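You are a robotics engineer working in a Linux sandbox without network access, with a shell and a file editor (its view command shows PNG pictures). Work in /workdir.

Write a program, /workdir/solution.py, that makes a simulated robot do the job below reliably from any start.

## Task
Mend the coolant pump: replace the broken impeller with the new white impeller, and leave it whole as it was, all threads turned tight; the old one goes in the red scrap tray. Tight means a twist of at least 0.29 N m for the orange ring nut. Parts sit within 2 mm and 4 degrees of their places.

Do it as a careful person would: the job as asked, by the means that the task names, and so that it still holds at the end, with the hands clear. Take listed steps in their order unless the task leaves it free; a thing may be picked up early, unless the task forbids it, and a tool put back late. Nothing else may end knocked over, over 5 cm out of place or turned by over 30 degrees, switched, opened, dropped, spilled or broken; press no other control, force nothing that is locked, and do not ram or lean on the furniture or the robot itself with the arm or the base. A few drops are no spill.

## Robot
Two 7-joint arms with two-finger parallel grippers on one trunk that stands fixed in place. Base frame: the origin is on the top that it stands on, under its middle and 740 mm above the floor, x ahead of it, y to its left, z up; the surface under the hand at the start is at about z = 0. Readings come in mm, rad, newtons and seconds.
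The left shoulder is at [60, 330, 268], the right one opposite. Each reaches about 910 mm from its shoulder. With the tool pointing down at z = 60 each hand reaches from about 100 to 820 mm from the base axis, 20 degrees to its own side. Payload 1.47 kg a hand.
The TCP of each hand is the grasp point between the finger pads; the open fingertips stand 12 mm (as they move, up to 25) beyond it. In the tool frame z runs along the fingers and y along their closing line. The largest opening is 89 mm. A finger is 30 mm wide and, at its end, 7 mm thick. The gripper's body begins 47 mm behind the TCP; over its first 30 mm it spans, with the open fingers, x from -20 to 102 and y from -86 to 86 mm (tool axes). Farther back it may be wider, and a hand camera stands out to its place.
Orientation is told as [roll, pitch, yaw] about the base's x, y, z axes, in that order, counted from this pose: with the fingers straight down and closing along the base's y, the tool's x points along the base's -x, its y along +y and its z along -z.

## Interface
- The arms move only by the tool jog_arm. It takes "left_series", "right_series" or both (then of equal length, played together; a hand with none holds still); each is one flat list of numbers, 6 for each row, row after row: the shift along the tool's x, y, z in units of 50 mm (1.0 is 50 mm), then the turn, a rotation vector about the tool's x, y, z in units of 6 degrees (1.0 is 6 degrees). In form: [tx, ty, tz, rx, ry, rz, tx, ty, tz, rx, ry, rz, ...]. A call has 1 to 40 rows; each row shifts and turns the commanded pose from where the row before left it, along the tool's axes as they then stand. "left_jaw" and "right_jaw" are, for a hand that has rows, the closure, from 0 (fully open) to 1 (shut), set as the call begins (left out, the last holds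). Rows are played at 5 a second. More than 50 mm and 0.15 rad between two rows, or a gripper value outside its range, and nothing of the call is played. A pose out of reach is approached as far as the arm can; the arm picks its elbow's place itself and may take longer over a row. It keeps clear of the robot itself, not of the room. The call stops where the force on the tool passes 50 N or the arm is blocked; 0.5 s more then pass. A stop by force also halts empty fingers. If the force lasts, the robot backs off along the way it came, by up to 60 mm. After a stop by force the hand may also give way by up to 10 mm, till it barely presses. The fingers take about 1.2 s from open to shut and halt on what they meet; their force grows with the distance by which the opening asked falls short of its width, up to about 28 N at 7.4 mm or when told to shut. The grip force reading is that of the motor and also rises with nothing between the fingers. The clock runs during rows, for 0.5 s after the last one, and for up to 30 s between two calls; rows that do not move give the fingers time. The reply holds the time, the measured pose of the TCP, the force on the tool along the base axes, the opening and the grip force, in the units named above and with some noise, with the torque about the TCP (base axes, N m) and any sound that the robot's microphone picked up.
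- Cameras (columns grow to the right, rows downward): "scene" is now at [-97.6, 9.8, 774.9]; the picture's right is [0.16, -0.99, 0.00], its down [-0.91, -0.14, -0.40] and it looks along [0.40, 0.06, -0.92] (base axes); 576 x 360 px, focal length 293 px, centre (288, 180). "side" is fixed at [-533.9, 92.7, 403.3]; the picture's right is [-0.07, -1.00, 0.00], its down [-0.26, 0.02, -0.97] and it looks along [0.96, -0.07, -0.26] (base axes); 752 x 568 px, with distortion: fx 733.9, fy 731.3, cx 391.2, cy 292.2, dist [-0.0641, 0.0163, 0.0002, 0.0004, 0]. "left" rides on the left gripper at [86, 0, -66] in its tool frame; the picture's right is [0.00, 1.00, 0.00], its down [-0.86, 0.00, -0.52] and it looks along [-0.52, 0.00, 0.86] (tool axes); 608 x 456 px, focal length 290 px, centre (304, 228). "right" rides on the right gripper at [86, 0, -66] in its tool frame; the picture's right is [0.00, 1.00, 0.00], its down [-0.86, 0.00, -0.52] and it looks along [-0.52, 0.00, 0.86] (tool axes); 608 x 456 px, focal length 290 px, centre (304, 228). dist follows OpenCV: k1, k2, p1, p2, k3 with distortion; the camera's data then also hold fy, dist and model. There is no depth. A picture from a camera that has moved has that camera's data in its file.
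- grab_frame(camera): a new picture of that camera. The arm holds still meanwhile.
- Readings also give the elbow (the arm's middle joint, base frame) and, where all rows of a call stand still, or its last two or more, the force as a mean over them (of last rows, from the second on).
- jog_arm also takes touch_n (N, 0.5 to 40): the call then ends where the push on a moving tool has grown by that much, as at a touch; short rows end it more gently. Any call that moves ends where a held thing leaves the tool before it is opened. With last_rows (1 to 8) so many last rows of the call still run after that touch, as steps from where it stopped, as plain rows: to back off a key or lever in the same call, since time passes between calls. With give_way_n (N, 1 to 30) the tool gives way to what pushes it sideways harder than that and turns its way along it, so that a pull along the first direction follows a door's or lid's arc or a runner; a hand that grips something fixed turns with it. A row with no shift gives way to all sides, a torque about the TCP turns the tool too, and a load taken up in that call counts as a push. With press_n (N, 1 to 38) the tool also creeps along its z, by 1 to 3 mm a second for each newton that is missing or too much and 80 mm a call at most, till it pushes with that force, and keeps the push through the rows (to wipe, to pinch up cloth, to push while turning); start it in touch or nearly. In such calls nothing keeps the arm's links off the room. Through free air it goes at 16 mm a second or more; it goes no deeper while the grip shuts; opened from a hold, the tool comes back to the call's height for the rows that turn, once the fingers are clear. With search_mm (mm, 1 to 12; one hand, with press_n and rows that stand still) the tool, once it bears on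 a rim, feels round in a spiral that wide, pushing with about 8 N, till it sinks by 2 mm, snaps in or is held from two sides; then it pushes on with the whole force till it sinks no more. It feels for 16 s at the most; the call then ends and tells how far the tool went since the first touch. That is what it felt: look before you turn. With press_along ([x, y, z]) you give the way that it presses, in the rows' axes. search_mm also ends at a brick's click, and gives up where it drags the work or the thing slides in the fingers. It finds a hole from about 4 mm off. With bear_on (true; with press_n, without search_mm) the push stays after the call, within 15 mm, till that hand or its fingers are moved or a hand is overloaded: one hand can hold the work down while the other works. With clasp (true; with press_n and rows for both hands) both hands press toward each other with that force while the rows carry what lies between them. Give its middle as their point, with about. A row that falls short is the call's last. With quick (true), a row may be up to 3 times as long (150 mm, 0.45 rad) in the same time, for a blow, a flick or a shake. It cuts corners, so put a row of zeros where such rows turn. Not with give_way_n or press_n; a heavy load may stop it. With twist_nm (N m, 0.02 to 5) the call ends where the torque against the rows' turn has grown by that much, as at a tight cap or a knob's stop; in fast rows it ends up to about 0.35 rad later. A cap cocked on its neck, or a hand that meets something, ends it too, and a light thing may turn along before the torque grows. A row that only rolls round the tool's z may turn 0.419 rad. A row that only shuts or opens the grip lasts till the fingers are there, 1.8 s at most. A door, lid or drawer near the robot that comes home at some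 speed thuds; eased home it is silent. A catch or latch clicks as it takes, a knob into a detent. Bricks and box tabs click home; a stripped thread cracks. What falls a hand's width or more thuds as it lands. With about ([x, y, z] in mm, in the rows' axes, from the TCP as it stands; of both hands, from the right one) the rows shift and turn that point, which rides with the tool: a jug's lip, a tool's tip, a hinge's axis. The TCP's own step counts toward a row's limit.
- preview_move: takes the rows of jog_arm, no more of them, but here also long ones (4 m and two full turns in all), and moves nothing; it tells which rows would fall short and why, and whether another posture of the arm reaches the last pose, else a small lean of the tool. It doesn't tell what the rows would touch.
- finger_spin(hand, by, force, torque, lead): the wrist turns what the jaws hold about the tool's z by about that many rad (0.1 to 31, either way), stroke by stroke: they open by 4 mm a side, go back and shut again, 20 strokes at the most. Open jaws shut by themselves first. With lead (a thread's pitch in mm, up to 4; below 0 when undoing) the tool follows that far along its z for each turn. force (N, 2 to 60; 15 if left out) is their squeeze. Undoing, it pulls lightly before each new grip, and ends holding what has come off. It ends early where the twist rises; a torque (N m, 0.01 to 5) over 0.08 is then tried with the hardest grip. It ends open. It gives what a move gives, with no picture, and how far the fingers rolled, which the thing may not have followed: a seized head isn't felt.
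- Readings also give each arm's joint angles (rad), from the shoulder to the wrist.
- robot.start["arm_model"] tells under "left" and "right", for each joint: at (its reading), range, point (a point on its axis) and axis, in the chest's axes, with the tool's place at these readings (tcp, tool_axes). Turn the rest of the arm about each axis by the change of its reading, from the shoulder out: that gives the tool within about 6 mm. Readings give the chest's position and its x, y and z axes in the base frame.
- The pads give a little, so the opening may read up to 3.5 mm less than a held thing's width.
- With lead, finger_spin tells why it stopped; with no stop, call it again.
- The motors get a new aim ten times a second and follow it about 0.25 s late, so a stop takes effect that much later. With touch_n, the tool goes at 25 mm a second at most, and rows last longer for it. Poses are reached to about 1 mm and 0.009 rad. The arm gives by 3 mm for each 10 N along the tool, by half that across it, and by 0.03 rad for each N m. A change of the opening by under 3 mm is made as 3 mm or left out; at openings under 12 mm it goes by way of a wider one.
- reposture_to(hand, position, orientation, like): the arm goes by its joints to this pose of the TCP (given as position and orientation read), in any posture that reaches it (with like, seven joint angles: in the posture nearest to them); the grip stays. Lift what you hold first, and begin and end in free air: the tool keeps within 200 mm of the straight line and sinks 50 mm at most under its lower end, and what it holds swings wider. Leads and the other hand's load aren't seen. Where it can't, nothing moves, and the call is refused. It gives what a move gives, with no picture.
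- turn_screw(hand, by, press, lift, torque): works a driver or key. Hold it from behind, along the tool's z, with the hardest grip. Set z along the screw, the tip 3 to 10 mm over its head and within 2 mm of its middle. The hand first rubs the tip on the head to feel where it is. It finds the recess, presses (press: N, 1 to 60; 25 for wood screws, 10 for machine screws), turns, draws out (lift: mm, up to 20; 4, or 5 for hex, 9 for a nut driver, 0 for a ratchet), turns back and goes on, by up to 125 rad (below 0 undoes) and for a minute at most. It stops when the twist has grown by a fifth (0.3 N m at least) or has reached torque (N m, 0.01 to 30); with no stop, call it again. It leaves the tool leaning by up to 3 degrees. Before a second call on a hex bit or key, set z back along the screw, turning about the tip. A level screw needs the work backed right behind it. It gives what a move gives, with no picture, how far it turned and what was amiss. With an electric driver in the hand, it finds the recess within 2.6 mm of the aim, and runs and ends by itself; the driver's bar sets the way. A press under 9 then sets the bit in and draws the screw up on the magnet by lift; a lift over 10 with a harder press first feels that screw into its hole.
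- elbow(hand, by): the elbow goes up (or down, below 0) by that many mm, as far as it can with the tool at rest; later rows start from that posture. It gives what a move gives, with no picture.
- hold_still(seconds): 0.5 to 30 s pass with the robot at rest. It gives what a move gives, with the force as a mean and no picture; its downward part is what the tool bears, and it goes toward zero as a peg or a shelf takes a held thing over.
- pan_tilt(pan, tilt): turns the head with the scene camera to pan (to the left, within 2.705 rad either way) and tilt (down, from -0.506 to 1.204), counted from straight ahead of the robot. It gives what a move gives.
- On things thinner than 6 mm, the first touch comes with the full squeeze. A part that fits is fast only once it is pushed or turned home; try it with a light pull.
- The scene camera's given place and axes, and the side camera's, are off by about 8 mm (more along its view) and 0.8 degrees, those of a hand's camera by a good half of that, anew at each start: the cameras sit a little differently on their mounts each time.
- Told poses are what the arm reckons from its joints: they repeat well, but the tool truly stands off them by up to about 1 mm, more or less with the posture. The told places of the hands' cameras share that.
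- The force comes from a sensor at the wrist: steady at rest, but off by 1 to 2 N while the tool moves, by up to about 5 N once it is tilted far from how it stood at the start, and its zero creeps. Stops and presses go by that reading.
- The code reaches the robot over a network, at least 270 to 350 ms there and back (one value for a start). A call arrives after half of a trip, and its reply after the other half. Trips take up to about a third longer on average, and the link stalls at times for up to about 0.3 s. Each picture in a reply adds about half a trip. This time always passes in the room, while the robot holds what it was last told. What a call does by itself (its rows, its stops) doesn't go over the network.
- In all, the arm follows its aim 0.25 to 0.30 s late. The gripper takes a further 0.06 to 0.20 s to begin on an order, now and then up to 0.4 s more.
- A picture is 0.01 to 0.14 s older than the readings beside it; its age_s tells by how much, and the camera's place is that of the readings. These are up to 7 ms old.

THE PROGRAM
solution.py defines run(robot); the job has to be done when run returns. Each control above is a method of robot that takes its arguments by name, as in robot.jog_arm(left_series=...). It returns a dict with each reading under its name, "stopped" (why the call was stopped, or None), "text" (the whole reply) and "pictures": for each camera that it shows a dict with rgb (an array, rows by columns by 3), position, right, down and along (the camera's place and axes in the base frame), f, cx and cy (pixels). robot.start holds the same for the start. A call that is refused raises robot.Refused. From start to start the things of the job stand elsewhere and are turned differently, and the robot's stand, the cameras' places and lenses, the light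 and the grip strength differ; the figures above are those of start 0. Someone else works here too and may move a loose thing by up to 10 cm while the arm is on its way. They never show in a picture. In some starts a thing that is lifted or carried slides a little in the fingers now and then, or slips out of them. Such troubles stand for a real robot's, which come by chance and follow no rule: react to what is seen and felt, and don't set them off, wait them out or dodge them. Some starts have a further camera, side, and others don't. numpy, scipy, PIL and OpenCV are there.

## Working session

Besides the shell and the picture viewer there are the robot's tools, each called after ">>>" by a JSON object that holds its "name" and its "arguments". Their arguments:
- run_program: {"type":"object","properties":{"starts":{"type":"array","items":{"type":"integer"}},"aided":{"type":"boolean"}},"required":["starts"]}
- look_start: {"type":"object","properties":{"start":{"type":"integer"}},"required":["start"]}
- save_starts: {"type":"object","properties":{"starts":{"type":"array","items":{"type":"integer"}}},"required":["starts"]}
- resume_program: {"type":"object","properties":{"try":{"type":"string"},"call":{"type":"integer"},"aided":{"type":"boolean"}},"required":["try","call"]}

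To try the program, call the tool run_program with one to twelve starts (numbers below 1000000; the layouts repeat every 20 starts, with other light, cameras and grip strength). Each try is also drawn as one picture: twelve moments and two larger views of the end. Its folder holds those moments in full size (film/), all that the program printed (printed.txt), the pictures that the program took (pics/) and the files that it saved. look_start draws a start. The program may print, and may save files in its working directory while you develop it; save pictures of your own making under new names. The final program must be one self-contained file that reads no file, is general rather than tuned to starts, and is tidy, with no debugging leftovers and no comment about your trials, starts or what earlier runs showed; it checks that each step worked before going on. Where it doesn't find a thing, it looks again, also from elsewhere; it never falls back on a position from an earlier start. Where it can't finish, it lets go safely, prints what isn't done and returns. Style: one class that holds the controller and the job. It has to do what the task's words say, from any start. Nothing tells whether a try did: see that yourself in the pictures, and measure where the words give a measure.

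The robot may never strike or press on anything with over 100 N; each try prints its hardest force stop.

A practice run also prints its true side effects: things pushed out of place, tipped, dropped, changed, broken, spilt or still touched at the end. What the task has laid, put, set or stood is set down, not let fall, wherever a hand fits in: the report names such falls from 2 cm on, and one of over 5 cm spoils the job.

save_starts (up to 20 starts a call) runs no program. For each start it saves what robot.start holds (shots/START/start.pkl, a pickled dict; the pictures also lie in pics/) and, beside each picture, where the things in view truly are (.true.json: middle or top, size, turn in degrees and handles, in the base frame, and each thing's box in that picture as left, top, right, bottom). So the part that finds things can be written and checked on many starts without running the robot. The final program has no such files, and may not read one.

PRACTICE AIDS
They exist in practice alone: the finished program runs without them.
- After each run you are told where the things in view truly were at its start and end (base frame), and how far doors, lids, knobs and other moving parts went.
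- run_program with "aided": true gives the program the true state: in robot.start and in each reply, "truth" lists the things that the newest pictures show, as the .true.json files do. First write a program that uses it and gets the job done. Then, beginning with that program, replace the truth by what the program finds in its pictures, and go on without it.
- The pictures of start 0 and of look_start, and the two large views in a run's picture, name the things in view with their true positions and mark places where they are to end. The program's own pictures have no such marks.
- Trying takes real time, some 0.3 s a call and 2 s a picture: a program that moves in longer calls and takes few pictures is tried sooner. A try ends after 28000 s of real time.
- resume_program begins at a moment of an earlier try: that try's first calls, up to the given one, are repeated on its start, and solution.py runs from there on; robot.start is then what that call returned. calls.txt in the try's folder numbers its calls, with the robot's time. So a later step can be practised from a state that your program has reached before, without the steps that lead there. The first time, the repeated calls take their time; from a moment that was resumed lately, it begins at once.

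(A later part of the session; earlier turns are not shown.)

```bash
cd /workdir; sed -n 330,720p dev/main.py
```

```text
            level[:, 2] = np.interp(share[:, 0], (0.45, 1) if first[2] > last[2] else (0, 0.55), (first[2], last[2]))
            paths.append(np.vstack([first, level, np.linspace(last, over, 4)[1:], (over + goal) / 2, goal]))
            effort.append(abs(bow) / 150 + (level[:, 2].mean() - over[2]) / 120 + 0.12 * abs(goal[3] - start[3])
                          + 3 * abs(goal[4]) + toll)
        if not paths:
            return []
        paths = np.array(paths)
        cost = self.strain(hand, joints, paths, opening, spared, free=13)
        cost = cost.max(1) + cost[:, -1] + effort
        return [(cost[i], paths[i]) for i in np.argsort(cost) if np.isfinite(cost[i])]

    # ------------------------------------------------------------------ moving

    def rows_through(self, hand, positions, axes):
        here, here_axes = self.tool(hand)
        positions, axes = np.vstack([here, positions]), np.concatenate([[here_axes], axes])
        shifts = np.einsum("nij,ni->nj", axes[:-1], np.diff(positions, axis=0))
        turns = Rotation.from_matrix(axes[:-1].swapaxes(1, 2) @ axes[1:]).as_rotvec()
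        return np.c_[shifts / 50, np.degrees(turns) / 6]

    @staticmethod
    def paced(positions, axes, step):
        """Poses at row spacing along a path, easing in and out."""
        turns = Rotation.from_matrix(axes)
        lengths = np.maximum(np.linalg.norm(np.diff(positions, axis=0), axis=1) / step,
                             (turns[:-1].inv() * turns[1:]).magnitude() / 0.14)
        marks = np.r_[0, np.cumsum(lengths + 1e-6)]
        count = int(np.ceil(marks[-1])) + 2 if marks[-1] > 0.3 else 1
        speed = np.minimum(np.minimum(np.arange(count), np.arange(count)[::-1]) + 1, 3)
        at = np.minimum(np.cumsum(speed) / speed.sum() * marks[-1], marks[-1])
        return np.transpose([np.interp(at, marks, p) for p in positions.T]), Slerp(marks, turns)(at).as_matrix()

    def play(self, rows, opening=None, **guard):
        """Play rows on the working hand. True if the guard, a touch, twist or search, ended them."""
        for first in range(0, len(rows), 40):
            order = {f"{self.hand}_series": np.ravel(rows[first:first + 40]).tolist(), **guard}
            if opening is not None:
                order[f"{self.hand}_jaw"], self.shut = float(1 - opening / FULL_OPENING), opening == 0
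            self.state = self.robot.jog_arm(**order)
            stopped = self.state["stopped"] or ""
            part = self.held
            if part and ("left the tool" in stopped or self.read("grip_width") < (8 if self.rough else part.width - 6)):
                part.last, part.place, self.held = self.load()[0], "astray", None
                raise RuntimeError(f"the {part.name} slipped out of the fingers")
            if stopped and guard and ("asked" in stopped or "search_mm" in guard):
                return True
            if stopped or "out of reach" in self.state["text"]:
                raise RuntimeError(f"the arm was held up: {stopped or 'out of reach'}")
        return False

    def move(self, *legs, step=40, opening=None, touch=None):
        """Go through legs, each a pose or a path, slowing down between them."""
        here, positions, axes = self.pose(), [], []
        for leg in legs:
            path = np.vstack([here, leg])
            if np.abs(np.diff(path, axis=0)).sum() > 1e-3:
                points, turns = self.paced(path[:, :3], self.axes_of(path), step)
                positions.extend(points)
                axes.extend(turns)
            here = path[-1]
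        if not positions:
            return False
        rows = self.rows_through(self.hand, positions, axes)
        return self.play(rows, opening, **({"touch_n": touch} if touch else {}))

    def lifted(self, height):
        return self.pose() + (0, 0, height, 0, 0)

    def grip(self, opening):
        self.play(np.zeros((1, 6)), opening)

    def allowed(self, path):
        """Whether the robot itself finds a path within reach and clear of its own body."""
        rows = self.rows_through(self.hand, path[:, :3], self.axes_of(path))
        reply = self.robot.preview_move(**{f"{self.hand}_series": rows.ravel().tolist()})
        return "fall short" not in reply["text"]

    def rise_to(self, height):
        """Go straight up to a height, or as near to it as the arm can."""
        for share in (1, 0.6, 0.3):
            goal = self.lifted(share * (height - self.pose()[2]))
            if height > self.pose()[2] and self.allowed(goal[None]):
                self.move(goal, step=25)
                return

    def raise_elbow(self):
        """Bring the elbow back up when it has drifted far to one side."""
        _, _, points, _ = self.chain(self.hand, self.read("joint angles")[None])
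        shoulder, elbow, wrist = points[0, [1, 3, 4]]
        line = self.unit(wrist - shoulder)
        spoke = elbow - shoulder - line * (line @ (elbow - shoulder))
        gain = np.linalg.norm(spoke) * np.hypot(*line[:2]) - spoke[2]
        if gain > 45 and abs(self.read("joint angles")[6]) < 2.1:
            self.state = self.robot.elbow(hand=self.hand, by=float(gain - 5))

    def around(self, yaw):
        return yaw + np.radians(np.arange(-300, 301, 30))

    def travel(self, goals, rise, opening=None, spared=(), extra=0.0):
        """Go to `rise` above the best of the goal poses and return that pose; None if there is no clear way."""
        self.raise_elbow()
        extra = extra + self.dice.uniform(0, self.variety, len(goals))
        width = float(self.read("grip_width")) if opening is None else opening
        routes = self.routes(self.hand, self.read("joint angles"), self.pose(), goals, rise, width, spared, extra)
        refused = []
        for _, path in routes:
            if len(refused) >= 16:
                break
            if sum(np.abs(path[-1, 3:] - end).sum() < 0.1 for end in refused) >= 2:
                continue
            if self.allowed(path):
                self.move(path[0], path[1:13], path[15], opening=opening)
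                return path[-1]
            refused.append(path[-1, 3:])
        return None

    def hover(self, height):
        """Go above the pump with the fingers open."""
        goals = np.array([(*self.pump[:2], height, yaw, 0) for yaw in self.around(self.pose()[3])])
        if self.travel(goals, 0, FULL_OPENING) is None:
            raise RuntimeError("there is no clear way to the pump")

    def swing(self, hand, posture):
        """Take an arm to a posture by its joints, high above the bench."""
        tcp, axes, _, _ = self.chain(hand, posture[None])
        orientation = Rotation.from_matrix(axes[0] * (-1, 1, -1)).as_euler("xyz")
        self.state = self.robot.reposture_to(hand=hand, position=tcp[0].tolist(),
                                             orientation=orientation.tolist(), like=posture.tolist())
        if self.state["stopped"]:
            raise RuntimeError(f"the arm was held up: {self.state['stopped']}")

    def park(self, hand):
        self.swing(hand, UPRIGHT)
        self.parked[hand] = self.read("joint angles", hand)

    def ready(self, hand):
        """A posture with the fingers pointing down well above the bench, towards the pump."""
        away = self.pump[:2] - self.model[hand]["point"][0][:2]
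        heading = np.arctan2(away[1], away[0])
        joints = np.array([heading * self.model[hand]["axis"][0][2], -0.45, 0, 2.15, 0, np.pi - 1.7, 0])
        return joints, np.r_[self.chain(hand, joints[None])[0][0], heading + np.pi, 0]

    def stow(self):
        if self.hand:
            self.rise_to(340)
            self.park(self.hand)
            self.hand = None

    def use(self, hand):
        if hand != self.hand:
            self.stow()
            self.swing(hand, self.ready(hand)[0])
            self.hand = hand
        if hand not in self.mount:
            self.calibrate()
        self.pump = self.housing.foot = self.pump_seen[hand]

    def ease(self, hand, part, foot, axis=UP, place=None, leans=None):
        """What it costs a hand to take a part from some pose on to a place, for each lean that allows it."""
        joints, start = self.ready(hand)
        elbow_room = np.array([[*self.model[hand]["point"][0][:2], 450, 430]])
        cramped = self.gap_to_blocks(elbow_room, self.fixtures.get("panel", [])) < 0
        goals = self.grips(part, foot, axis, start[3], leans)
        routes = self.routes(hand, joints, start, goals, 40, self.gape(part), self.spared(foot, part),
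                             2 * cramped + self.tolls(hand, part, foot, axis, goals, place))
        return {path[-1, 4]: cost for cost, path in routes[::-1]}

    def effort(self, hand, part, place):
        return min(self.ease(hand, part, part.foot, part.axis, place).values(), default=np.inf)

    def tolls(self, hand, part, foot, axis, goals, place):
        """What it costs to go on to a place from each grip; dear if the part has to be left on the bench between."""
        if place and axis[2] < 0.95:
            ways = [self.settings(part, (foot - goal[:3], axis) @ self.axes_of(goal), goal[4], "bench")
                    for goal in goals]
            return np.array([min((cost + 4 * abs(lean) for lean, cost in way), default=40) for way in ways])
        if place in ("pump", "tray"):
            onward = self.ease(hand, part, self.destination(part, place))
            return np.array([onward.get(lean, 20) for lean in goals[:, 4]])
        return 0.0

    def destination(self, part, place):
        if place == "tray":
            return self.tray + TRAY_FLOOR * UP
        return self.pump + (part.seat + (LOOSE if part is self.nut else 0)) * UP

    # ------------------------------------------------------------------ pictures

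    def photo(self, camera=None):
        camera = camera or self.hand
        return self.develop(self.robot.grab_frame(camera=camera)["pictures"][camera], camera)

    def develop(self, picture, camera):
        """A picture with its camera, its edge directions and what the fingers hide."""
        view = SimpleNamespace(
            rgb=picture["rgb"], f=picture["f"], centre=np.array([picture["cx"], picture["cy"]]) - 0.5,
            told=(np.array(picture["position"]), np.c_[picture["right"], picture["down"], picture["along"]]))
        view.eye, view.axes = self.mounted(view, self.mount.get(camera, np.zeros(6)))
        soft = cv2.GaussianBlur(np.sqrt(view.rgb.astype(np.float32) / 255), (0, 0), 0.9)
        view.gx, view.gy = cv2.Sobel(soft, -1, 1, 0) / 8, cv2.Sobel(soft, -1, 0, 1) / 8
        xx, yy, xy = (cv2.GaussianBlur((a * b).sum(2), (0, 0), 0.8)
                      for a, b in ((view.gx, view.gx), (view.gy, view.gy), (view.gx, view.gy)))
        view.noise = max(float(np.sqrt(np.median(xx + yy))), 0.001)
        view.grain = np.dstack([xx - yy, 2 * xy]) / (xx + yy + (2.5 * view.noise) ** 2)[..., None]
        view.hidden = np.ones(view.rgb.shape[:2], np.uint8)
        view.hidden[3:-3, 3:-3] = 0
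        if camera in HANDS:
            view.tool_axes = view.told[1] @ CAMERA_AXES.T
            view.tcp = view.told[0] - view.tool_axes @ CAMERA_PLACE
            self.hide_fingers(view, float(self.read("grip_width", camera)), 3 if camera in self.mount else 31)
        view.grain[view.hidden > 0] = 0
        return view

    def hide_fingers(self, view, opening, margin):
        half, tip = opening / 2, self.finger_length(opening)
        pad = [(15.5, half, half + 8, tip, tip - 20), (15.5, half, half + 13, tip - 20, tip - 45)]
        link = [(18, half + 3, half + 26, tip - 38, tip - 55), (20, half + 6, half + 45, tip - 70, tip - 80)]
        mask = np.zeros_like(view.hidden)
        for side, boxes in itertools.product((-1, 1), (pad, link)):
            corners = np.array([(x, side * y, z) for wide, *span in boxes
                                for x in (-wide, wide) for y in span[:2] for z in span[2:]])
            pixels = self.project(view, view.tcp + corners @ view.tool_axes.T)
            cv2.fillConvexPoly(mask, cv2.convexHull(np.int32(pixels)), 1)
        view.hidden |= cv2.dilate(mask, np.ones((margin, margin), np.uint8))

    @staticmethod
    def mounted(view, offset):
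        """Place and axes of a camera that sits off its told ones by a shift and a turn."""
        eye, axes = view.told
        return eye + axes @ offset[:3], axes @ Rotation.from_rotvec(offset[3:]).as_matrix()

    @staticmethod
    def project(view, points):
        local = (points - view.eye) @ view.axes
        return view.centre + view.f * local[..., :2] / np.maximum(local[..., 2:], 1)

    @staticmethod
    def cast(view, pixels, height):
        """Where the rays through pixels meet a level plane."""
        rays = np.c_[(np.atleast_2d(pixels) - view.centre) / view.f, np.ones(len(np.atleast_2d(pixels)))] @ view.axes.T
        return view.eye + rays * (height - view.eye[2]) / np.minimum(rays[:, 2:], -1e-3)

    @staticmethod
    def sample(image, pixels):
        pixels = pixels.astype(np.float32)
        return cv2.remap(image, pixels[..., 0], pixels[..., 1], cv2.INTER_LINEAR)

    @staticmethod
    def colours(view):
        """Masks of the plain colours of the bench, judged against the white of the table."""
        rgb = cv2.GaussianBlur(view.rgb.astype(np.float32), (0, 0), 0.7) + 1
        pale = (rgb.min(2) > 0.86 * rgb.max(2)) & (rgb.min(2) > 70)
        white = np.median(rgb[pale], 0) if pale.mean() > 0.03 else np.ones(3)
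        hue, colour, _ = cv2.split(cv2.cvtColor(np.float32(rgb / white), cv2.COLOR_RGB2HSV))
        lit = rgb.max(2) > 40
        return SimpleNamespace(
            mat=lit & (hue > 195) & (hue < 222) & (colour > 0.13) & (colour < 0.36),
            blue=lit & (hue > 210) & (hue < 235) & (colour > 0.55),
            red=lit & ((hue < 14) | (hue > 345)) & (colour > 0.16),
            orange=lit & (hue >= 15) & (hue < 38) & (colour > 0.36))

    @staticmethod
    def blobs(mask, least):
        """Connected patches as arrays of pixels, the largest first."""
        _, labels, stats, _ = cv2.connectedComponentsWithStats(mask.astype(np.uint8))
        sizes = stats[1:, cv2.CC_STAT_AREA]
        return [np.argwhere(labels == i + 1)[:, ::-1] for i in np.argsort(-sizes) if sizes[i] >= least]

    # ------------------------------------------------------------------ fitting round shapes

    def outline(self, shape, foot, axis, eye):
        """Points and tangents of a shape's rims and flanks as seen from eye."""
        towards = eye - foot - axis * (axis @ (eye - foot))
        reach = max(np.linalg.norm(towards), 1e-6)
        frame = np.array([towards / reach, np.cross(axis, towards / reach), axis])
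        points, tangents = [], []
        for radius, height in shape.rims:
            angle = np.linspace(0, 2 * np.pi, int(14 + 1.5 * radius), endpoint=False)
            points.append(np.c_[radius * np.cos(angle), radius * np.sin(angle), 0 * angle + height])
            tangents.append(np.c_[-np.sin(angle), np.cos(angle), 0 * angle])
        for (radius, low, last, high), side in itertools.product(shape.sides, (-1, 1)):
            slope, heights = (last - radius) / (high - low), np.arange(low, high + 1, 2.5)
            angle = side * np.arccos(np.clip((radius + slope * (axis @ (eye - foot) - low)) / reach, -1, 1))
            spoke = np.array([np.cos(angle), np.sin(angle), 0])
            points.append(np.outer(radius + slope * (heights - low), spoke) + np.outer(heights, UP))
            tangents.append([UP + slope * spoke] * len(heights))
        return foot + np.vstack(points) @ frame, np.vstack(tangents) @ frame

    def in_sight(self, points, eye, solids):
        """Which points no solid, given as (shape, foot, axis), hides from eye."""
        rays = points[:, None] + self.unit(eye - points)[:, None] * np.arange(1, 75, 1.5)[:, None]
        clear = np.ones(len(points), bool)
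        for shape, foot, axis in solids:
            height = (rays - foot) @ axis
            radius = np.sqrt(np.maximum(np.sum((rays - foot) ** 2, 2) - height ** 2, 0))
            rows, columns = np.clip(height * 4 + 40.5, 0, 599), np.clip(radius * 4 + 0.5, 0, 199)
            clear &= ~shape.section[rows.astype(int), columns.astype(int)].any(1)
        return clear

    def solids(self, but):
        """What stands about and may hide the edges of a shape."""
        return [(s, s.foot, s.axis) for s in (*self.parts, self.housing) if s is not but and s.foot is not None]

    def normals(self, view, points, tangents):
        pixels = self.project(view, points)
        return pixels, self.unit(self.project(view, points + 0.2 * tangents) - pixels)[..., ::-1] * (1, -1)

    def agreement(self, view, shape, foot, axis, shifts=np.zeros((1, 3))):
        """How well the picture's edges run along a shape's outline, up to 1, for many shifts of it."""
        points, tangents = self.outline(shape, foot, axis, view.eye)
        shown = self.in_sight(points, view.eye, [(shape, foot, axis)])
        points, tangents = points[shown], tangents[shown]
        pixels, normals = self.normals(view, points, tangents)
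        apart = np.sum((pixels[:, None] - pixels) ** 2, 2) * (np.linalg.norm(foot - view.eye) / view.f) ** 2
        weights = 1 / np.exp(-apart / 8).sum(1)
        whole = weights.sum()
        beside = [solid for solid in self.solids(shape) if np.linalg.norm((solid[1] - foot)[:2]) < 90]
        shown = self.in_sight(points, view.eye, beside)
        if not shown.any():
            return np.zeros(len(shifts))
        (x, y), weights = normals[shown].T, weights[shown]
        pixels = self.project(view, points[shown] + shifts[:, None])
        wanted = np.c_[x * x - y * y, 2 * x * y] * weights[:, None]
        total = np.einsum("npk,pk->n", self.sample(view.grain, pixels), wanted)
        return total / np.maximum(self.sample(1 - view.hidden, pixels) @ weights, 0.5 * whole)

    def search(self, view, shape, poses, spans, plane=np.eye(3)[:2]):
        """The best (agreement, foot, axis) near some poses.

        spans tells how far to look along the plane's two directions and along the line of sight.
        """
        sight = poses[0][0] - view.eye
        steps = 1.6 * np.linalg.norm(sight) / view.f * np.array([1, 1, 5])
        grid = np.meshgrid(*[np.arange(-int(span / step), int(span / step) + 1) * step
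                             for span, step in zip(spans, steps)])
        shifts = np.reshape(grid, (3, -1)).T @ np.vstack([plane, self.unit(sight)])
        best = (-1, *poses[0])
        for foot, axis in poses:
            scores = np.concatenate([self.agreement(view, shape, foot, axis, shifts[i:i + 20000])
                                     for i in range(0, len(shifts), 20000)])
            if scores.max() > best[0]:
                best = (scores.max(), foot + shifts[scores.argmax()], axis)
        return best

    def nearest_edges(self, view, pixels, normals, reach):
        """Offsets along the normals to the most telling edge near each pixel, and their weights."""
        steps = np.arange(-reach, reach + 0.1, 0.5)
        line = pixels[:, None] + normals[:, None] * steps[:, None]
        gx, gy = self.sample(view.gx, line), self.sample(view.gy, line)
        across = np.linalg.norm(gx * normals[:, None, :1] + gy * normals[:, None, 1:], axis=2)
        square = across ** 2 > 0.8 * (gx ** 2 + gy ** 2).sum(2)
        before, here, after = across[:, :-2], across[:, 1:-1], across[:, 2:]
        peaks = (here >= before) & (here > after) & square[:, 1:-1]
        merit = peaks * np.sqrt(here) * np.exp(-(steps[1:-1] / reach) ** 2)
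        pick = np.arange(len(pixels)), merit.argmax(1)
        bend = np.minimum(before[pick] - 2 * here[pick] + after[pick], -1e-9)
        offsets = steps[1:-1][pick[1]] + peaks[pick] * 0.25 * (before[pick] - after[pick]) / bend
        weights = peaks[pick] * np.minimum(here[pick] / (6 * view.noise), 1)
        return offsets, weights * (self.sample(view.hidden, pixels[:, None])[:, 0] == 0)

    def refine(self, scene, values, spread, start=None, reaches=(4, 3, 2.5, 2, 2)):
        """Fit numbers, known to within spread, so that outlines lie on edges.

        scene(values) lists the sightings as (view, shape, foot, axis).
        """
        prior, values = values, values if start is None else start
        for reach in reaches:
            edges, weights = [], []
            for view, shape, foot, axis in scene(values):
                points, tangents = self.outline(shape, foot, axis, view.eye)
                pixels, normals = self.normals(view, points, tangents)
                offsets, weight = self.nearest_edges(view, pixels, normals, reach)
                edges.append((pixels + normals * offsets[:, None], normals))
                weights.append(weight * self.in_sight(points, view.eye, [(shape, foot, axis), *self.solids(shape)]))

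            def misses(trial):
                return np.concatenate([
                    np.sum((self.project(view, self.outline(*rest, view.eye)[0]) - pixels) * normals, 1)
                    for (view, *rest), (pixels, normals) in zip(scene(trial), edges)])

            miss, change = misses(values), np.zeros(len(values))
            slopes = np.transpose([(misses(values + 1e-3 * nudge) - miss) * 1e3 for nudge in np.diag(spread)])
            for _ in range(6):
                trust = np.concatenate(weights) / (1 + ((miss + slopes @ change) / (reach / 4)) ** 2)
                change = -np.linalg.solve(slopes.T @ (slopes * trust[:, None]) + np.eye(len(values)),
                                          slopes.T @ (trust * miss) + (values - prior) / spread)
            values = values + change * spread
        return values

    def settle(self, views, shape, start, prior, spread, frame=np.eye(3)):
        """Fine fit of one shape to some pictures, from a start pose, as (agreement, foot, axis).
```

```bash
cd /workdir; sed -n 720,1130p dev/main.py
```

```text
        """Fine fit of one shape to some pictures, from a start pose, as (agreement, foot, axis).

        spread tells how far it may shift along and turn about the frame's axes from its prior pose.
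        """
        half = shape.height / 2

        def placed(values):
            axis = Rotation.from_rotvec(frame @ values[3:]).apply(prior[1])
            return prior[0] + frame @ values[:3] + half * (prior[1] - axis), axis

        shift = start[0] - prior[0] + half * (start[1] - prior[1])
        values = self.refine(lambda v: [(view, shape, *placed(v)) for view in views], np.zeros(6), np.array(spread),
                             np.r_[shift @ frame, np.cross(prior[1], start[1]) @ frame])
        return (np.mean([self.agreement(view, shape, *placed(values)) for view in views]), *placed(values))

    def look_round(self):
        """Pictures of what is under the hand from three sides."""
        low, high = self.free_turn()
        low, views = max(low, high - 4.4), []
        for angle in (low, (high - low) / 2, (high - low) / 2):
            self.roll(angle)
            views.append(self.photo())
        return views

    def calibrate(self):
        """Look at the pump from several sides to learn its axis and how the hand camera is mounted."""
        shapes = [part for part in (self.nut, self.cover) if part.place == "pump"] or [self.housing]
        shape, first = shapes[0], not self.mount
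        self.hover(215)
        views = [self.photo()]
        score, foot, _ = self.search(views[0], shape, [(shape.foot, UP)], (35, 35, 0))
        if score < 0.3:
            raise RuntimeError("the pump is not where it seemed to be")
        if first:
            self.shift_scene(foot - shape.foot)
        self.move((*self.pump[:2], 185, self.pose()[3], 0))
        views += self.look_round()
        sightings = [self.search(view, shape, [(shape.foot, UP)], (18, 18, 10))[1] for view in views]
        lines = np.vstack([np.c_[-view.told[1], np.eye(3)[:, :2]] for view in views])
        wanted = np.concatenate([foot - (0, 0, shape.foot[2]) for foot in sightings])
        guess = np.linalg.lstsq(lines, wanted, rcond=None)[0]

        def scene(values):
            for view in views:
                view.eye, view.axes = self.mounted(view, values[:6])
            return [(view, s, np.r_[values[6 + 2 * i:8 + 2 * i], s.foot[2]], UP)
                    for view in views for i, s in enumerate(shapes)]

        centres = np.tile(guess[3:], len(shapes))
        values = self.refine(scene, np.r_[np.zeros(6), centres], np.r_[[5] * 3, [0.008] * 3, [5] * len(centres)],
                             np.r_[guess[:3], 0, 0, 0, centres], (6, 4, 3, 2.5, 2, 2))
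        if min(self.agreement(*sighting)[0] for sighting in scene(values)) < 0.3:
            raise RuntimeError("the hand camera could not be calibrated")
        self.mount[self.hand], self.pump_seen[self.hand] = values[:6], np.r_[values[6:8], 0]
        if first:
            self.shift_scene(self.pump_seen[self.hand] - self.pump)

    def shift_scene(self, shift):
        """Move all that the scene camera found by its error at the pump."""
        shift = shift * (1, 1, 0)
        self.pump, self.tray, self.mat = self.pump + shift, self.tray + shift, np.float32(self.mat + shift[:2])
        for block in itertools.chain(*self.fixtures.values()):
            block[:2] += shift[:2]
        for shape in (*self.parts, self.housing):
            if shape.foot is not None:
                shape.foot = shape.foot + shift

    # ------------------------------------------------------------------ finding things

    def survey(self):
        """With both arms out of the way, find the things on the bench from the head."""
        for hand in HANDS:
            self.park(hand)
        for pan in (0.1, 0.6, -0.4):
            self.state = self.robot.pan_tilt(pan=pan, tilt=1.15)
            if self.read_bench(self.photo("scene")):
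                if pan != 0.1:
                    self.state = self.robot.pan_tilt(pan=0.1, tilt=1.15)
                return
        raise RuntimeError("the pump and the tray were not found")

    def read_bench(self, view):
        masks = self.colours(view)
        patches = self.blobs(cv2.morphologyEx(np.uint8(masks.mat), cv2.MORPH_OPEN, np.ones((5, 5))), 150)
        spots = [(blob.min(0) + blob.max(0)) / 2 for blob in self.blobs(masks.orange, 18)]
        if not patches or not spots or not self.find_tray(view):
            return False
        cloth = np.vstack([self.cast(view, patch, 0)[:, :2] for patch in patches if len(patch) > len(patches[0]) / 6])
        self.mat = cv2.convexHull(np.float32(cloth))[:, 0]
        surround = cv2.blur(np.float32(masks.mat), (61, 61))
        spots.sort(key=lambda spot: -surround[int(spot[1]), int(spot[0])])
        self.pump = self.cast(view, spots[0], NUT["seat"] + 6)[0] * (1, 1, 0)
        if cv2.pointPolygonTest(self.mat, tuple(self.pump[:2]), True) < 30:
            return False
        self.housing.foot = self.pump
        for part in (self.nut, self.cover, self.old):
            part.foot = self.pump + part.seat * UP
        along = self.unit(self.tray - self.pump)
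        angle = np.arctan2(along[1], along[0])
        self.fixtures["pump"] = [self.block(self.pump, 12, 4, (48, 38), angle), self.block(self.pump, 75, 37),
                                 self.block(self.pump, 120, 29),
                                 self.block(self.pump - 42 * along + 11 * np.cross(along, UP), 102, 9, (18, 0), angle)]
        self.find_leaflet(view, spots[1:])
        for patch in self.blobs(masks.blue, 2500)[:1]:
            back = np.cross(along, UP) * np.sign(np.cross(along, UP) @ self.pump)
            near = np.percentile(self.cast(view, patch, 0) @ back, 0.5) - 25
            self.fixtures["panel"] = [self.block(back * (near + 500), 2000, 0, (2000, 500), angle)]
        return True

    def find_tray(self, view):
        """Match the tray's rectangle to the red in a picture."""
        ticks = np.arange(-800, 800, 4.0)
        plane = np.dstack([*np.meshgrid(ticks + 300, ticks), np.full((len(ticks),) * 2, 18.0)])
        votes = np.where(self.colours(view).red, 1, -1) * (1 - view.hidden)
        votes = self.sample(np.float32(votes), self.project(view, plane))
        x, y = np.meshgrid(*[np.arange(-112, 113, 4.0)] * 2)
        best = (0, None, None)
        for angle in np.radians(np.arange(0, 180, 5)):
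            out = np.maximum(np.abs(x * np.cos(angle) + y * np.sin(angle)) - 77,
                             np.abs(y * np.cos(angle) - x * np.sin(angle)) - 57)
            pattern = np.where(out < 0, 1, np.where(out < 16, -1, 0))
            scores = cv2.filter2D(votes, -1, np.float32(pattern / np.abs(pattern).sum()))
            if scores.max() > best[0]:
                best = (scores.max(), plane.reshape(-1, 3)[scores.argmax()] * (1, 1, 0), angle)
        if best[0] < 0.45:
            return False
        _, self.tray, self.tray_angle = best
        self.fixtures["tray"] = [
            self.block(self.tray[:2] + out * np.array([np.cos(angle), np.sin(angle)]), 30, 4, (0, half), angle)
            for angle, out, half in zip(self.tray_angle + np.arange(4) * np.pi / 2, (73, 53) * 2, (53, 73) * 2)]
        return True

    def find_leaflet(self, view, spots):
        """Place the standing leaflet by the two large orange figures in its lower row."""
        figures = [self.cast(view, spot, 55)[0] * (1, 1, 0) for spot in spots]
        pairs = [(abs(np.linalg.norm(a - b) - 270), a, b) for a, b in itertools.combinations(figures, 2)]
        pairs = [pair for pair in pairs if pair[0] < 25]
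        if pairs:
            _, a, b = min(pairs, key=lambda pair: pair[0])
            back = self.unit(np.cross(a - b, UP))
            back *= np.sign(back @ (a - self.pump))
            self.fixtures["leaflet"] = [
                self.block((a + b) / 2 + back * (front + 165) / 2, top, 0, ((165 - front) / 2, 218),
                           np.arctan2(back[1], back[0]))
                for front, top in np.linspace((-46, 22), (112, 270), 12)]
        else:
            self.fixtures["leaflet"] = [self.block(figure, 270, 120) for figure in figures]

    def right_colour(self, view, part, foot, axis):
        """Whether both halves of a part's picture are orange or brown, or else grey or white, as they should be."""
        if part is self.old and part.place == "pump":  # too dark down there to tell
            return True
        rows, columns = np.argwhere(cv2.erode(part.section, np.ones((7, 7))))[::13].T
        heights, sides = rows / 4 - 10, columns / 4 * (-1) ** np.arange(len(rows))
        points = foot + np.outer(heights, axis) + np.outer(sides, self.unit(np.cross(axis, view.eye - foot)))
        pixels = self.project(view, points)[None]
        shown = self.in_sight(points, view.eye, self.solids(part)) & (self.sample(1 - view.hidden, pixels)[0] > 0)
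        red, green, blue = self.sample(cv2.GaussianBlur(view.rgb + np.float32(1), (0, 0), 1.2), pixels)[0].T
        if part in (self.nut, self.old):
            right = (red > 1.35 * blue) & (green - blue > 0.18 * (red - blue) - 2)
        else:
            right = (red < 1.45 * blue) & (red > 0.55 * blue)
        bright = np.percentile(view.rgb, 90)
        if shown.sum() < 20 or (part is self.new and np.percentile(green[shown], 85) < bright / 3):
            return False
        halves = [shown & (upper == (heights > 0.6 * part.height)) for upper in (False, True)]
        return all(right[half].mean() > 0.55 for half in halves if half.sum() > 8)

    @staticmethod
    def weighted(view, weights):
        """A picture whose edges count only as much as weights tell for each pixel."""
        return SimpleNamespace(**{**vars(view), "grain": view.grain * weights[..., None]})

    def without_mouth(self, view):
        """A picture with the edges of the pump's mouth taken out, as they are easily mistaken for a part's."""
        turn = np.linspace(0, 2 * np.pi, 40)
        rims = [self.pump + np.c_[radius * np.cos(turn), radius * np.sin(turn), 0 * turn + 119] for radius in (19, 26)]
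        mouth = cv2.fillPoly(np.zeros_like(view.hidden), [np.int32(self.project(view, rim)) for rim in rims], 1)
        return self.weighted(view, 1 - mouth)

    def without_known(self, view):
        """A picture with the edges of all that is known to stand on the bench toned down."""
        rows, columns = view.hidden.shape
        pixels = np.dstack(np.meshgrid(np.arange(2, columns, 4), np.arange(2, rows, 4)))
        bare = self.open_to(view.eye, self.cast(view, pixels.reshape(-1, 2), 8)).reshape(pixels.shape[:2])
        return self.weighted(view, cv2.resize(np.where(bare, 1, 0.35).astype(np.float32), (columns, rows)))

    def fit_freely(self, view, part, foot, axis):
        """The best fit near a pose for a part that may lean on something."""
        view, spans = (self.without_mouth(view), (4, 4, 0)) if self.at_pump(foot) else (view, (12, 12, 16))
        start = self.search(view, part, [(foot, axis)], spans)[1:]
        score, foot, axis = self.settle([view], part, start, start, (4, 4, 4, 0.08, 0.08, 0.15))
        sunk = max(-self.ground(part, foot, axis)[2], 0)
        return score, foot + (view.eye - foot) * sunk / (view.eye - foot)[2], axis

    def fit_at_rest(self, view, part, foot, axis, span):
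        """The best fit near a pose for a part that rests on the bench, in the tray or on the pump's axis."""
        if self.at_pump(foot):
            heights = [height for height in foot[2] + np.arange(-8, 8.1) if height > part.seat - 1.5] or [part.seat]
            plain = view if part is self.cover else self.without_mouth(view)
            start = self.search(plain, part, [(self.pump + height * UP, UP) for height in heights], (1.5, 1.5, 0))[1:]
            return self.settle([view], part, start, (np.r_[self.pump[:2], start[0][2]], UP),
                               (0.5, 0.5, 2, 0.012, 0.012, 0.012))
        spot = self.ground(part, foot, axis)
        spot[2] = TRAY_FLOOR if self.in_tray(spot) else 0
        axis = self.fallen(part, axis)
        turns = (0, -0.15, 0.15) if abs(axis[2]) < 0.99 else (0,)
        axes = [Rotation.from_rotvec(turn * UP).apply(axis) for turn in turns]
        start = self.search(view, part, [(self.resting(part, spot, a), a) for a in axes], (span, span, 0))[1:]
        return self.settle([view], part, start, start, (3, 3, 0.7, 0.008, 0.008, 0.1))

    def choose(self, views, part, fits, least):
        """Note the best of some fits as a part's pose; False if none of them will do."""
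        for score, foot, axis in sorted(fits, key=lambda fit: -fit[0]):
            if score > least and np.mean([self.right_colour(view, part, foot, axis) for view in views]) > 0.5:
                part.foot, part.axis = foot, axis
                return True
        return False

    def spot(self, view, part):
        """Find a part near its last pose; True and noted if it is there."""
        fits = [self.fit_at_rest(view, part, part.foot, part.axis, 12)]
        if fits[0][0] < part.faint + 0.25:
            score, foot, axis = self.fit_freely(view, part, part.foot, part.axis)
            at_rest = part.axis @ self.fallen(part, part.axis) > np.cos(0.1)
            fits.append((score - 0.1 * at_rest, foot, axis))
        return self.choose([view], part, fits, part.faint)

    def spot_on_pump(self, views, part):
        """Look in pictures from several sides whether a part has fallen onto the pump; True and noted if it has."""
        plain = [self.without_mouth(view) for view in views]
        shifts = np.reshape(np.meshgrid(*[np.arange(-6, 6.1, 1.5)] * 2, np.arange(-3, 3.1, 2)), (3, -1)).T
        axes = [axis for ring in range(6) for axis in self.tilted([0.1 * ring], max(6 * ring, 1))]
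        starts = []
        for axis, height in itertools.product(axes, (2, 10, 18, 26)):
            foot = self.pump + (part.seat + part.belly + height) * UP - part.belly * axis
            scores = sum(self.agreement(view, part, foot, axis, shifts) for view in plain)
            starts.append((scores.max(), (foot + shifts[scores.argmax()], axis)))
        starts.sort(key=lambda start: -start[0])
        fits = [self.settle(plain, part, start, start, (3, 3, 3, 0.06, 0.06, 0.06)) for _, start in starts[:4]]
        return self.choose(views, part, fits, 0.26)

    def open_to(self, eye, spots):
        """Which spots just above the bench nothing known hides from eye."""
        lines = spots[:, None] + (eye - spots)[:, None] * np.linspace(0, 0.95, 24)[:, None] ** 1.5
        balls = np.concatenate([lines, np.zeros((*lines.shape[:2], 1))], 2)
        return self.gap_to_blocks(balls, self.room_blocks() + self.robot_blocks()) > 0

    def scan(self, view, part, tilts, least, ruled_out):
        """Look for a part at some tilts anywhere on the bench in a picture; its foot and axis if it is there."""
        ticks = np.arange(-420, 421, 2.5)
        plane = np.dstack([*np.meshgrid(ticks + view.eye[0], ticks + view.eye[1]), np.full((len(ticks),) * 2, 16.0)])
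        view = self.without_known(view)
        grain = self.sample(view.grain, self.project(view, plane))
        grain *= np.linalg.norm(grain, axis=2, keepdims=True)
        curly = (cv2.GaussianBlur(np.linalg.norm(grain, axis=2), (0, 0), 6)
                 - np.linalg.norm(cv2.GaussianBlur(grain, (0, 0), 6), axis=2))
        peaks = (curly == cv2.dilate(curly, np.ones((13, 13)))) & (curly > 0.03)
        best = (least, None)
        for spot, tilt in itertools.product(plane[peaks][np.argsort(-curly[peaks])[:8]] * (1, 1, 0), tilts):
            poses = [(self.resting(part, spot, axis), axis) for axis in self.tilted([tilt], 24)]
            score, *pose = self.search(view, part, poses, (24, 24, 0))
            if score > best[0] - 0.12 and self.right_colour(view, part, *pose):
                propped = tilt in PROPPED
                score, *pose = self.fit_freely(view, part, *pose) if propped else self.fit_at_rest(view, part, *pose, 4)
                score, middle = score - 0.06 * propped, np.r_[self.ground(part, *pose)[:2], 16]
                fresh = all(np.linalg.norm((middle - lead)[:2]) > 12 for lead in ruled_out)
                if score > best[0] and fresh and self.open_to(view.eye, middle[None])[0]:
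                    best = score, pose
        return best[1]

    def overlooked(self, pose, spots):
        """Which spots the hand camera shows well from a tool pose."""
        axes = self.axes_of(pose)
        eye = pose[:3] + axes @ CAMERA_PLACE
        right, down, along = ((spots - eye) @ axes @ CAMERA_AXES).T
        shown = (np.abs(right) < 0.8 * along) & (down > -0.62 * along) & (down < 0.12 * along)
        shown[shown] = self.open_to(eye, spots[shown])
        return shown

    def overlook(self, aim, height, spots, chances):
        """Take the hand camera to where it shows the most likely spots round aim; False if it cannot."""
        goals = np.array([(aim[0] + x, aim[1] + y, height, yaw, 0) for yaw in self.around(self.pose()[3])[::2]
                          for x, y in 0.45 * height * np.array([(0, 0), (1, 0), (-1, 0), (0, 1), (0, -1)])])
        own_side = goals[:, 1] * np.sign(self.model[self.hand]["point"][0][1]) > 100
        goals = goals[(goals[:, 0] > 50) | (own_side & (goals[:, 0] > -200))]
        gains = np.array([chances[self.overlooked(goal, spots)].sum() for goal in goals])
        goals, gains = goals[gains > 0], gains[gains > 0]
        return len(goals) > 0 and self.travel(goals, 0, FULL_OPENING, extra=-8 * gains / gains.max()) is not None

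    def follow_up(self, part, tilts, least, ruled_out):
        """Look for a part from here, and at what is found from closer by; True and noted if it is the part."""
        found = self.scan(self.photo(), part, tilts, least, ruled_out)
        for _ in range(4):
            if not found:
                break
            lead = self.ground(part, *found)
            near = any(self.overlook(lead, height, lead[None] + 20 * UP, np.ones(1)) for height in (170, 240))
            found = near and self.scan(self.photo(), part, tilts, least - 0.04, ruled_out)
            if found and np.linalg.norm(self.ground(part, *found) - lead) < 15:
                part.foot, part.axis = found
                return True
            ruled_out.append(lead)
        return False

    def sweep(self, part, tilts, least):
        """Look over the bench with one hand and then the other, beginning where a part was last."""
        centre = self.pump if part.last is None else part.last
        ticks = np.arange(-630, 631, 30.0)
        unseen = np.array([self.pump + (x, y, 20) for x in ticks for y in ticks if np.hypot(x, y) < 630])
        unseen = unseen[self.gap_to_blocks(np.c_[unseen, np.full(len(unseen), 12)][:, None],
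                                           self.room_blocks() + self.robot_blocks()) > 0]
        for hand in sorted(HANDS, key=lambda hand: hand != self.hand):
            spots, ruled_out = unseen, []
            for _ in range(14):
                reach = np.linalg.norm(spots[:, :2] - self.model[hand]["point"][0][:2], axis=1)
                chances = np.exp(-np.linalg.norm((spots - centre)[:, :2], axis=1) / 110) * (reach < 780)
                if not chances.any():
                    break
                self.use(hand)
                aim, doubts = spots[chances.argmax()], len(ruled_out)
                if not self.overlook(aim, 280, spots, chances):
                    spots = spots[np.linalg.norm(spots - aim, axis=1) > 120]
                    continue
                pose = self.pose()
                if self.follow_up(part, tilts, least, ruled_out):
                    return True
                if len(ruled_out) == doubts:
                    unseen = unseen[~self.overlooked(pose, unseen)]
                    spots = spots[~self.overlooked(pose, spots) & (np.linalg.norm(spots - aim, axis=1) > 20)]
        return False

    def look_for(self, part):
        """Find a part that is missing: on the pump if it was lost near there, else on the bench."""
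        if part.last is not None and part.last[2] > 60 and np.linalg.norm((part.last - self.pump)[:2]) < 120:
            self.hover(195)
            if self.spot_on_pump(self.look_round(), part):
                part.place = "astray"
                return
        if not (self.sweep(part, (0,) if part.last is None else part.rests, part.faint + 0.12)
                or self.sweep(part, part.rests + PROPPED, part.faint + 0.04)):
            raise RuntimeError(f"the {part.name} was not found")
        part.place = "astray" if self.in_tray(self.ground(part, part.foot, part.axis)) else "bench"

    def measure_load(self, view, earlier):
        """Look how the held part sits between the fingers, by the edges that have stayed put in two pictures.

        It is most likely as it was gripped; else it has slid down, or it has also turned between the pads.
        """
        part, frame = self.held, view.tool_axes
        stayed = np.sum(view.grain * earlier.grain, 2) / (np.sum(view.grain ** 2, 2) + 1e-3)
        stayed = np.clip(1.5 * stayed, 0, 1)[..., None]
        view = SimpleNamespace(**{**vars(view), **{name: stayed * vars(view)[name] for name in ("gx", "gy", "grain")}})
        foot, axis = view.tcp + frame @ part.in_hand[0], frame @ part.in_hand[1]
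        sunk = self.search(view, part, [(foot - depth * UP, axis) for depth in np.arange(-3, 18, 0.7)], (0, 0, 0))[1:]
        pinch = foot + np.mean(part.shank) * axis - 4 * UP
        axes = [Rotation.from_rotvec(turn * frame[:, 1]).apply(axis) for turn in np.arange(-0.48, 0.5, 0.06)]
        turned = self.search(view, part, [(pinch - np.mean(part.shank) * axis, axis) for axis in axes],
                             (13, 1, 11), np.array([view.axes[:, 1], frame[:, 1]]))[1:]
        fits = []
        for pose, play, sway, doubt in (((foot, axis), 0.4, 0.01, 0), (sunk, 0.6, 0.01, 0.03),
                                        (turned, 3, 0.04, 0.14 if part.steady else 0.05)):
            fit = self.settle([view], part, pose, pose, (play, 0.7, play, 0.005, sway, 0.005), frame)
            fits.append((fit[0] - doubt * (1 + np.linalg.norm(fit[1] - foot) / 12), fit))
        score, foot, axis = max(fits, key=lambda fit: fit[0])[1]
        if score > 0.35:
            part.in_hand = frame.T @ (foot - view.tcp), frame.T @ axis

    # ------------------------------------------------------------------ handling parts

    def gape(self, part):
        return ROUGH_OPENING if self.rough else part.opening

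    def grips(self, *arguments):
        return np.reshape((self.rough_grips if self.rough else self.shank_grips)(*arguments), (-1, 5))

    def rough_grips(self, part, foot, axis, yaw, leans=None):
        """Tool poses that take a toppled part round its belly: across it, end to end or askew."""
        belly, floor = foot + part.belly * axis, self.ground(part, foot, axis)[2] + 3
        yaws = yaw + (np.arctan2(axis[1], axis[0]) - yaw) % (np.pi / 4) + np.pi / 4 * np.arange(-7, 7)
        radii, heights = np.transpose(part.rims)
        poses = []
        for turn, lean in itertools.product(yaws, self.leans if leans is None else leans):
            _, closing, fingers = self.axes_of(np.array([0, 0, 0, turn, lean])).T
            centres, spans = (heights - part.belly) * (axis @ closing), radii * np.linalg.norm(np.cross(axis, closing))
            middle = belly + closing * ((centres + spans).max() + (centres - spans).min()) / 2
            depth = min((belly[2] - floor - 15 * abs(np.sin(lean))) / np.cos(lean), 20)
            if depth > 4:
                poses.append((*(middle + fingers * (depth - self.finger_length(0))), turn, lean))
        return poses

    def shank_grips(self, part, foot, axis, yaw, leans=None):
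        """Tool poses that take a part by as much of its shank as they can, from all sides that allow it."""
        upright = axis[2] > 0.95
        yaws = self.around(yaw)
        if abs(axis[2]) < 0.95:
            yaws = yaw + (np.arctan2(axis[1], axis[0]) - yaw) % np.pi + np.pi * np.arange(-2, 2)
        if leans is None:
            leans = self.leans if upright else np.arange(-0.75, 1.1, 0.15)
        floor = foot[2] + part.tips if upright else self.ground(part, foot, axis)[2] + 2.5
        tip = self.finger_length(part.width)
        shank = foot + np.outer(np.arange(part.shank[0], part.shank[1] + 0.1), axis)
        corners = np.array([(x, 0, z) for x in (-15, 15) for z in (tip, tip - 45)])
        offsets = np.array([(x, 0, tip - depth) for x in np.arange(-12, 13, 1.5) for depth in np.arange(-8, 22, 0.5)])
        poses = []
        for turn, lean in itertools.product(yaws, leans):
            axes = self.axes_of(np.array([0, 0, 0, turn, lean]))
            tcp = shank.mean(0) - offsets @ axes.T
            pads = tcp[:, None] + corners @ axes.T
            clear = (pads[..., 2] >= floor - 1e-6) & (((pads - foot) @ axis >= part.shank[0]) | (part is self.nut))
            x, _, z = np.moveaxis((shank - tcp[:, None]) @ axes, 2, 0)
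```

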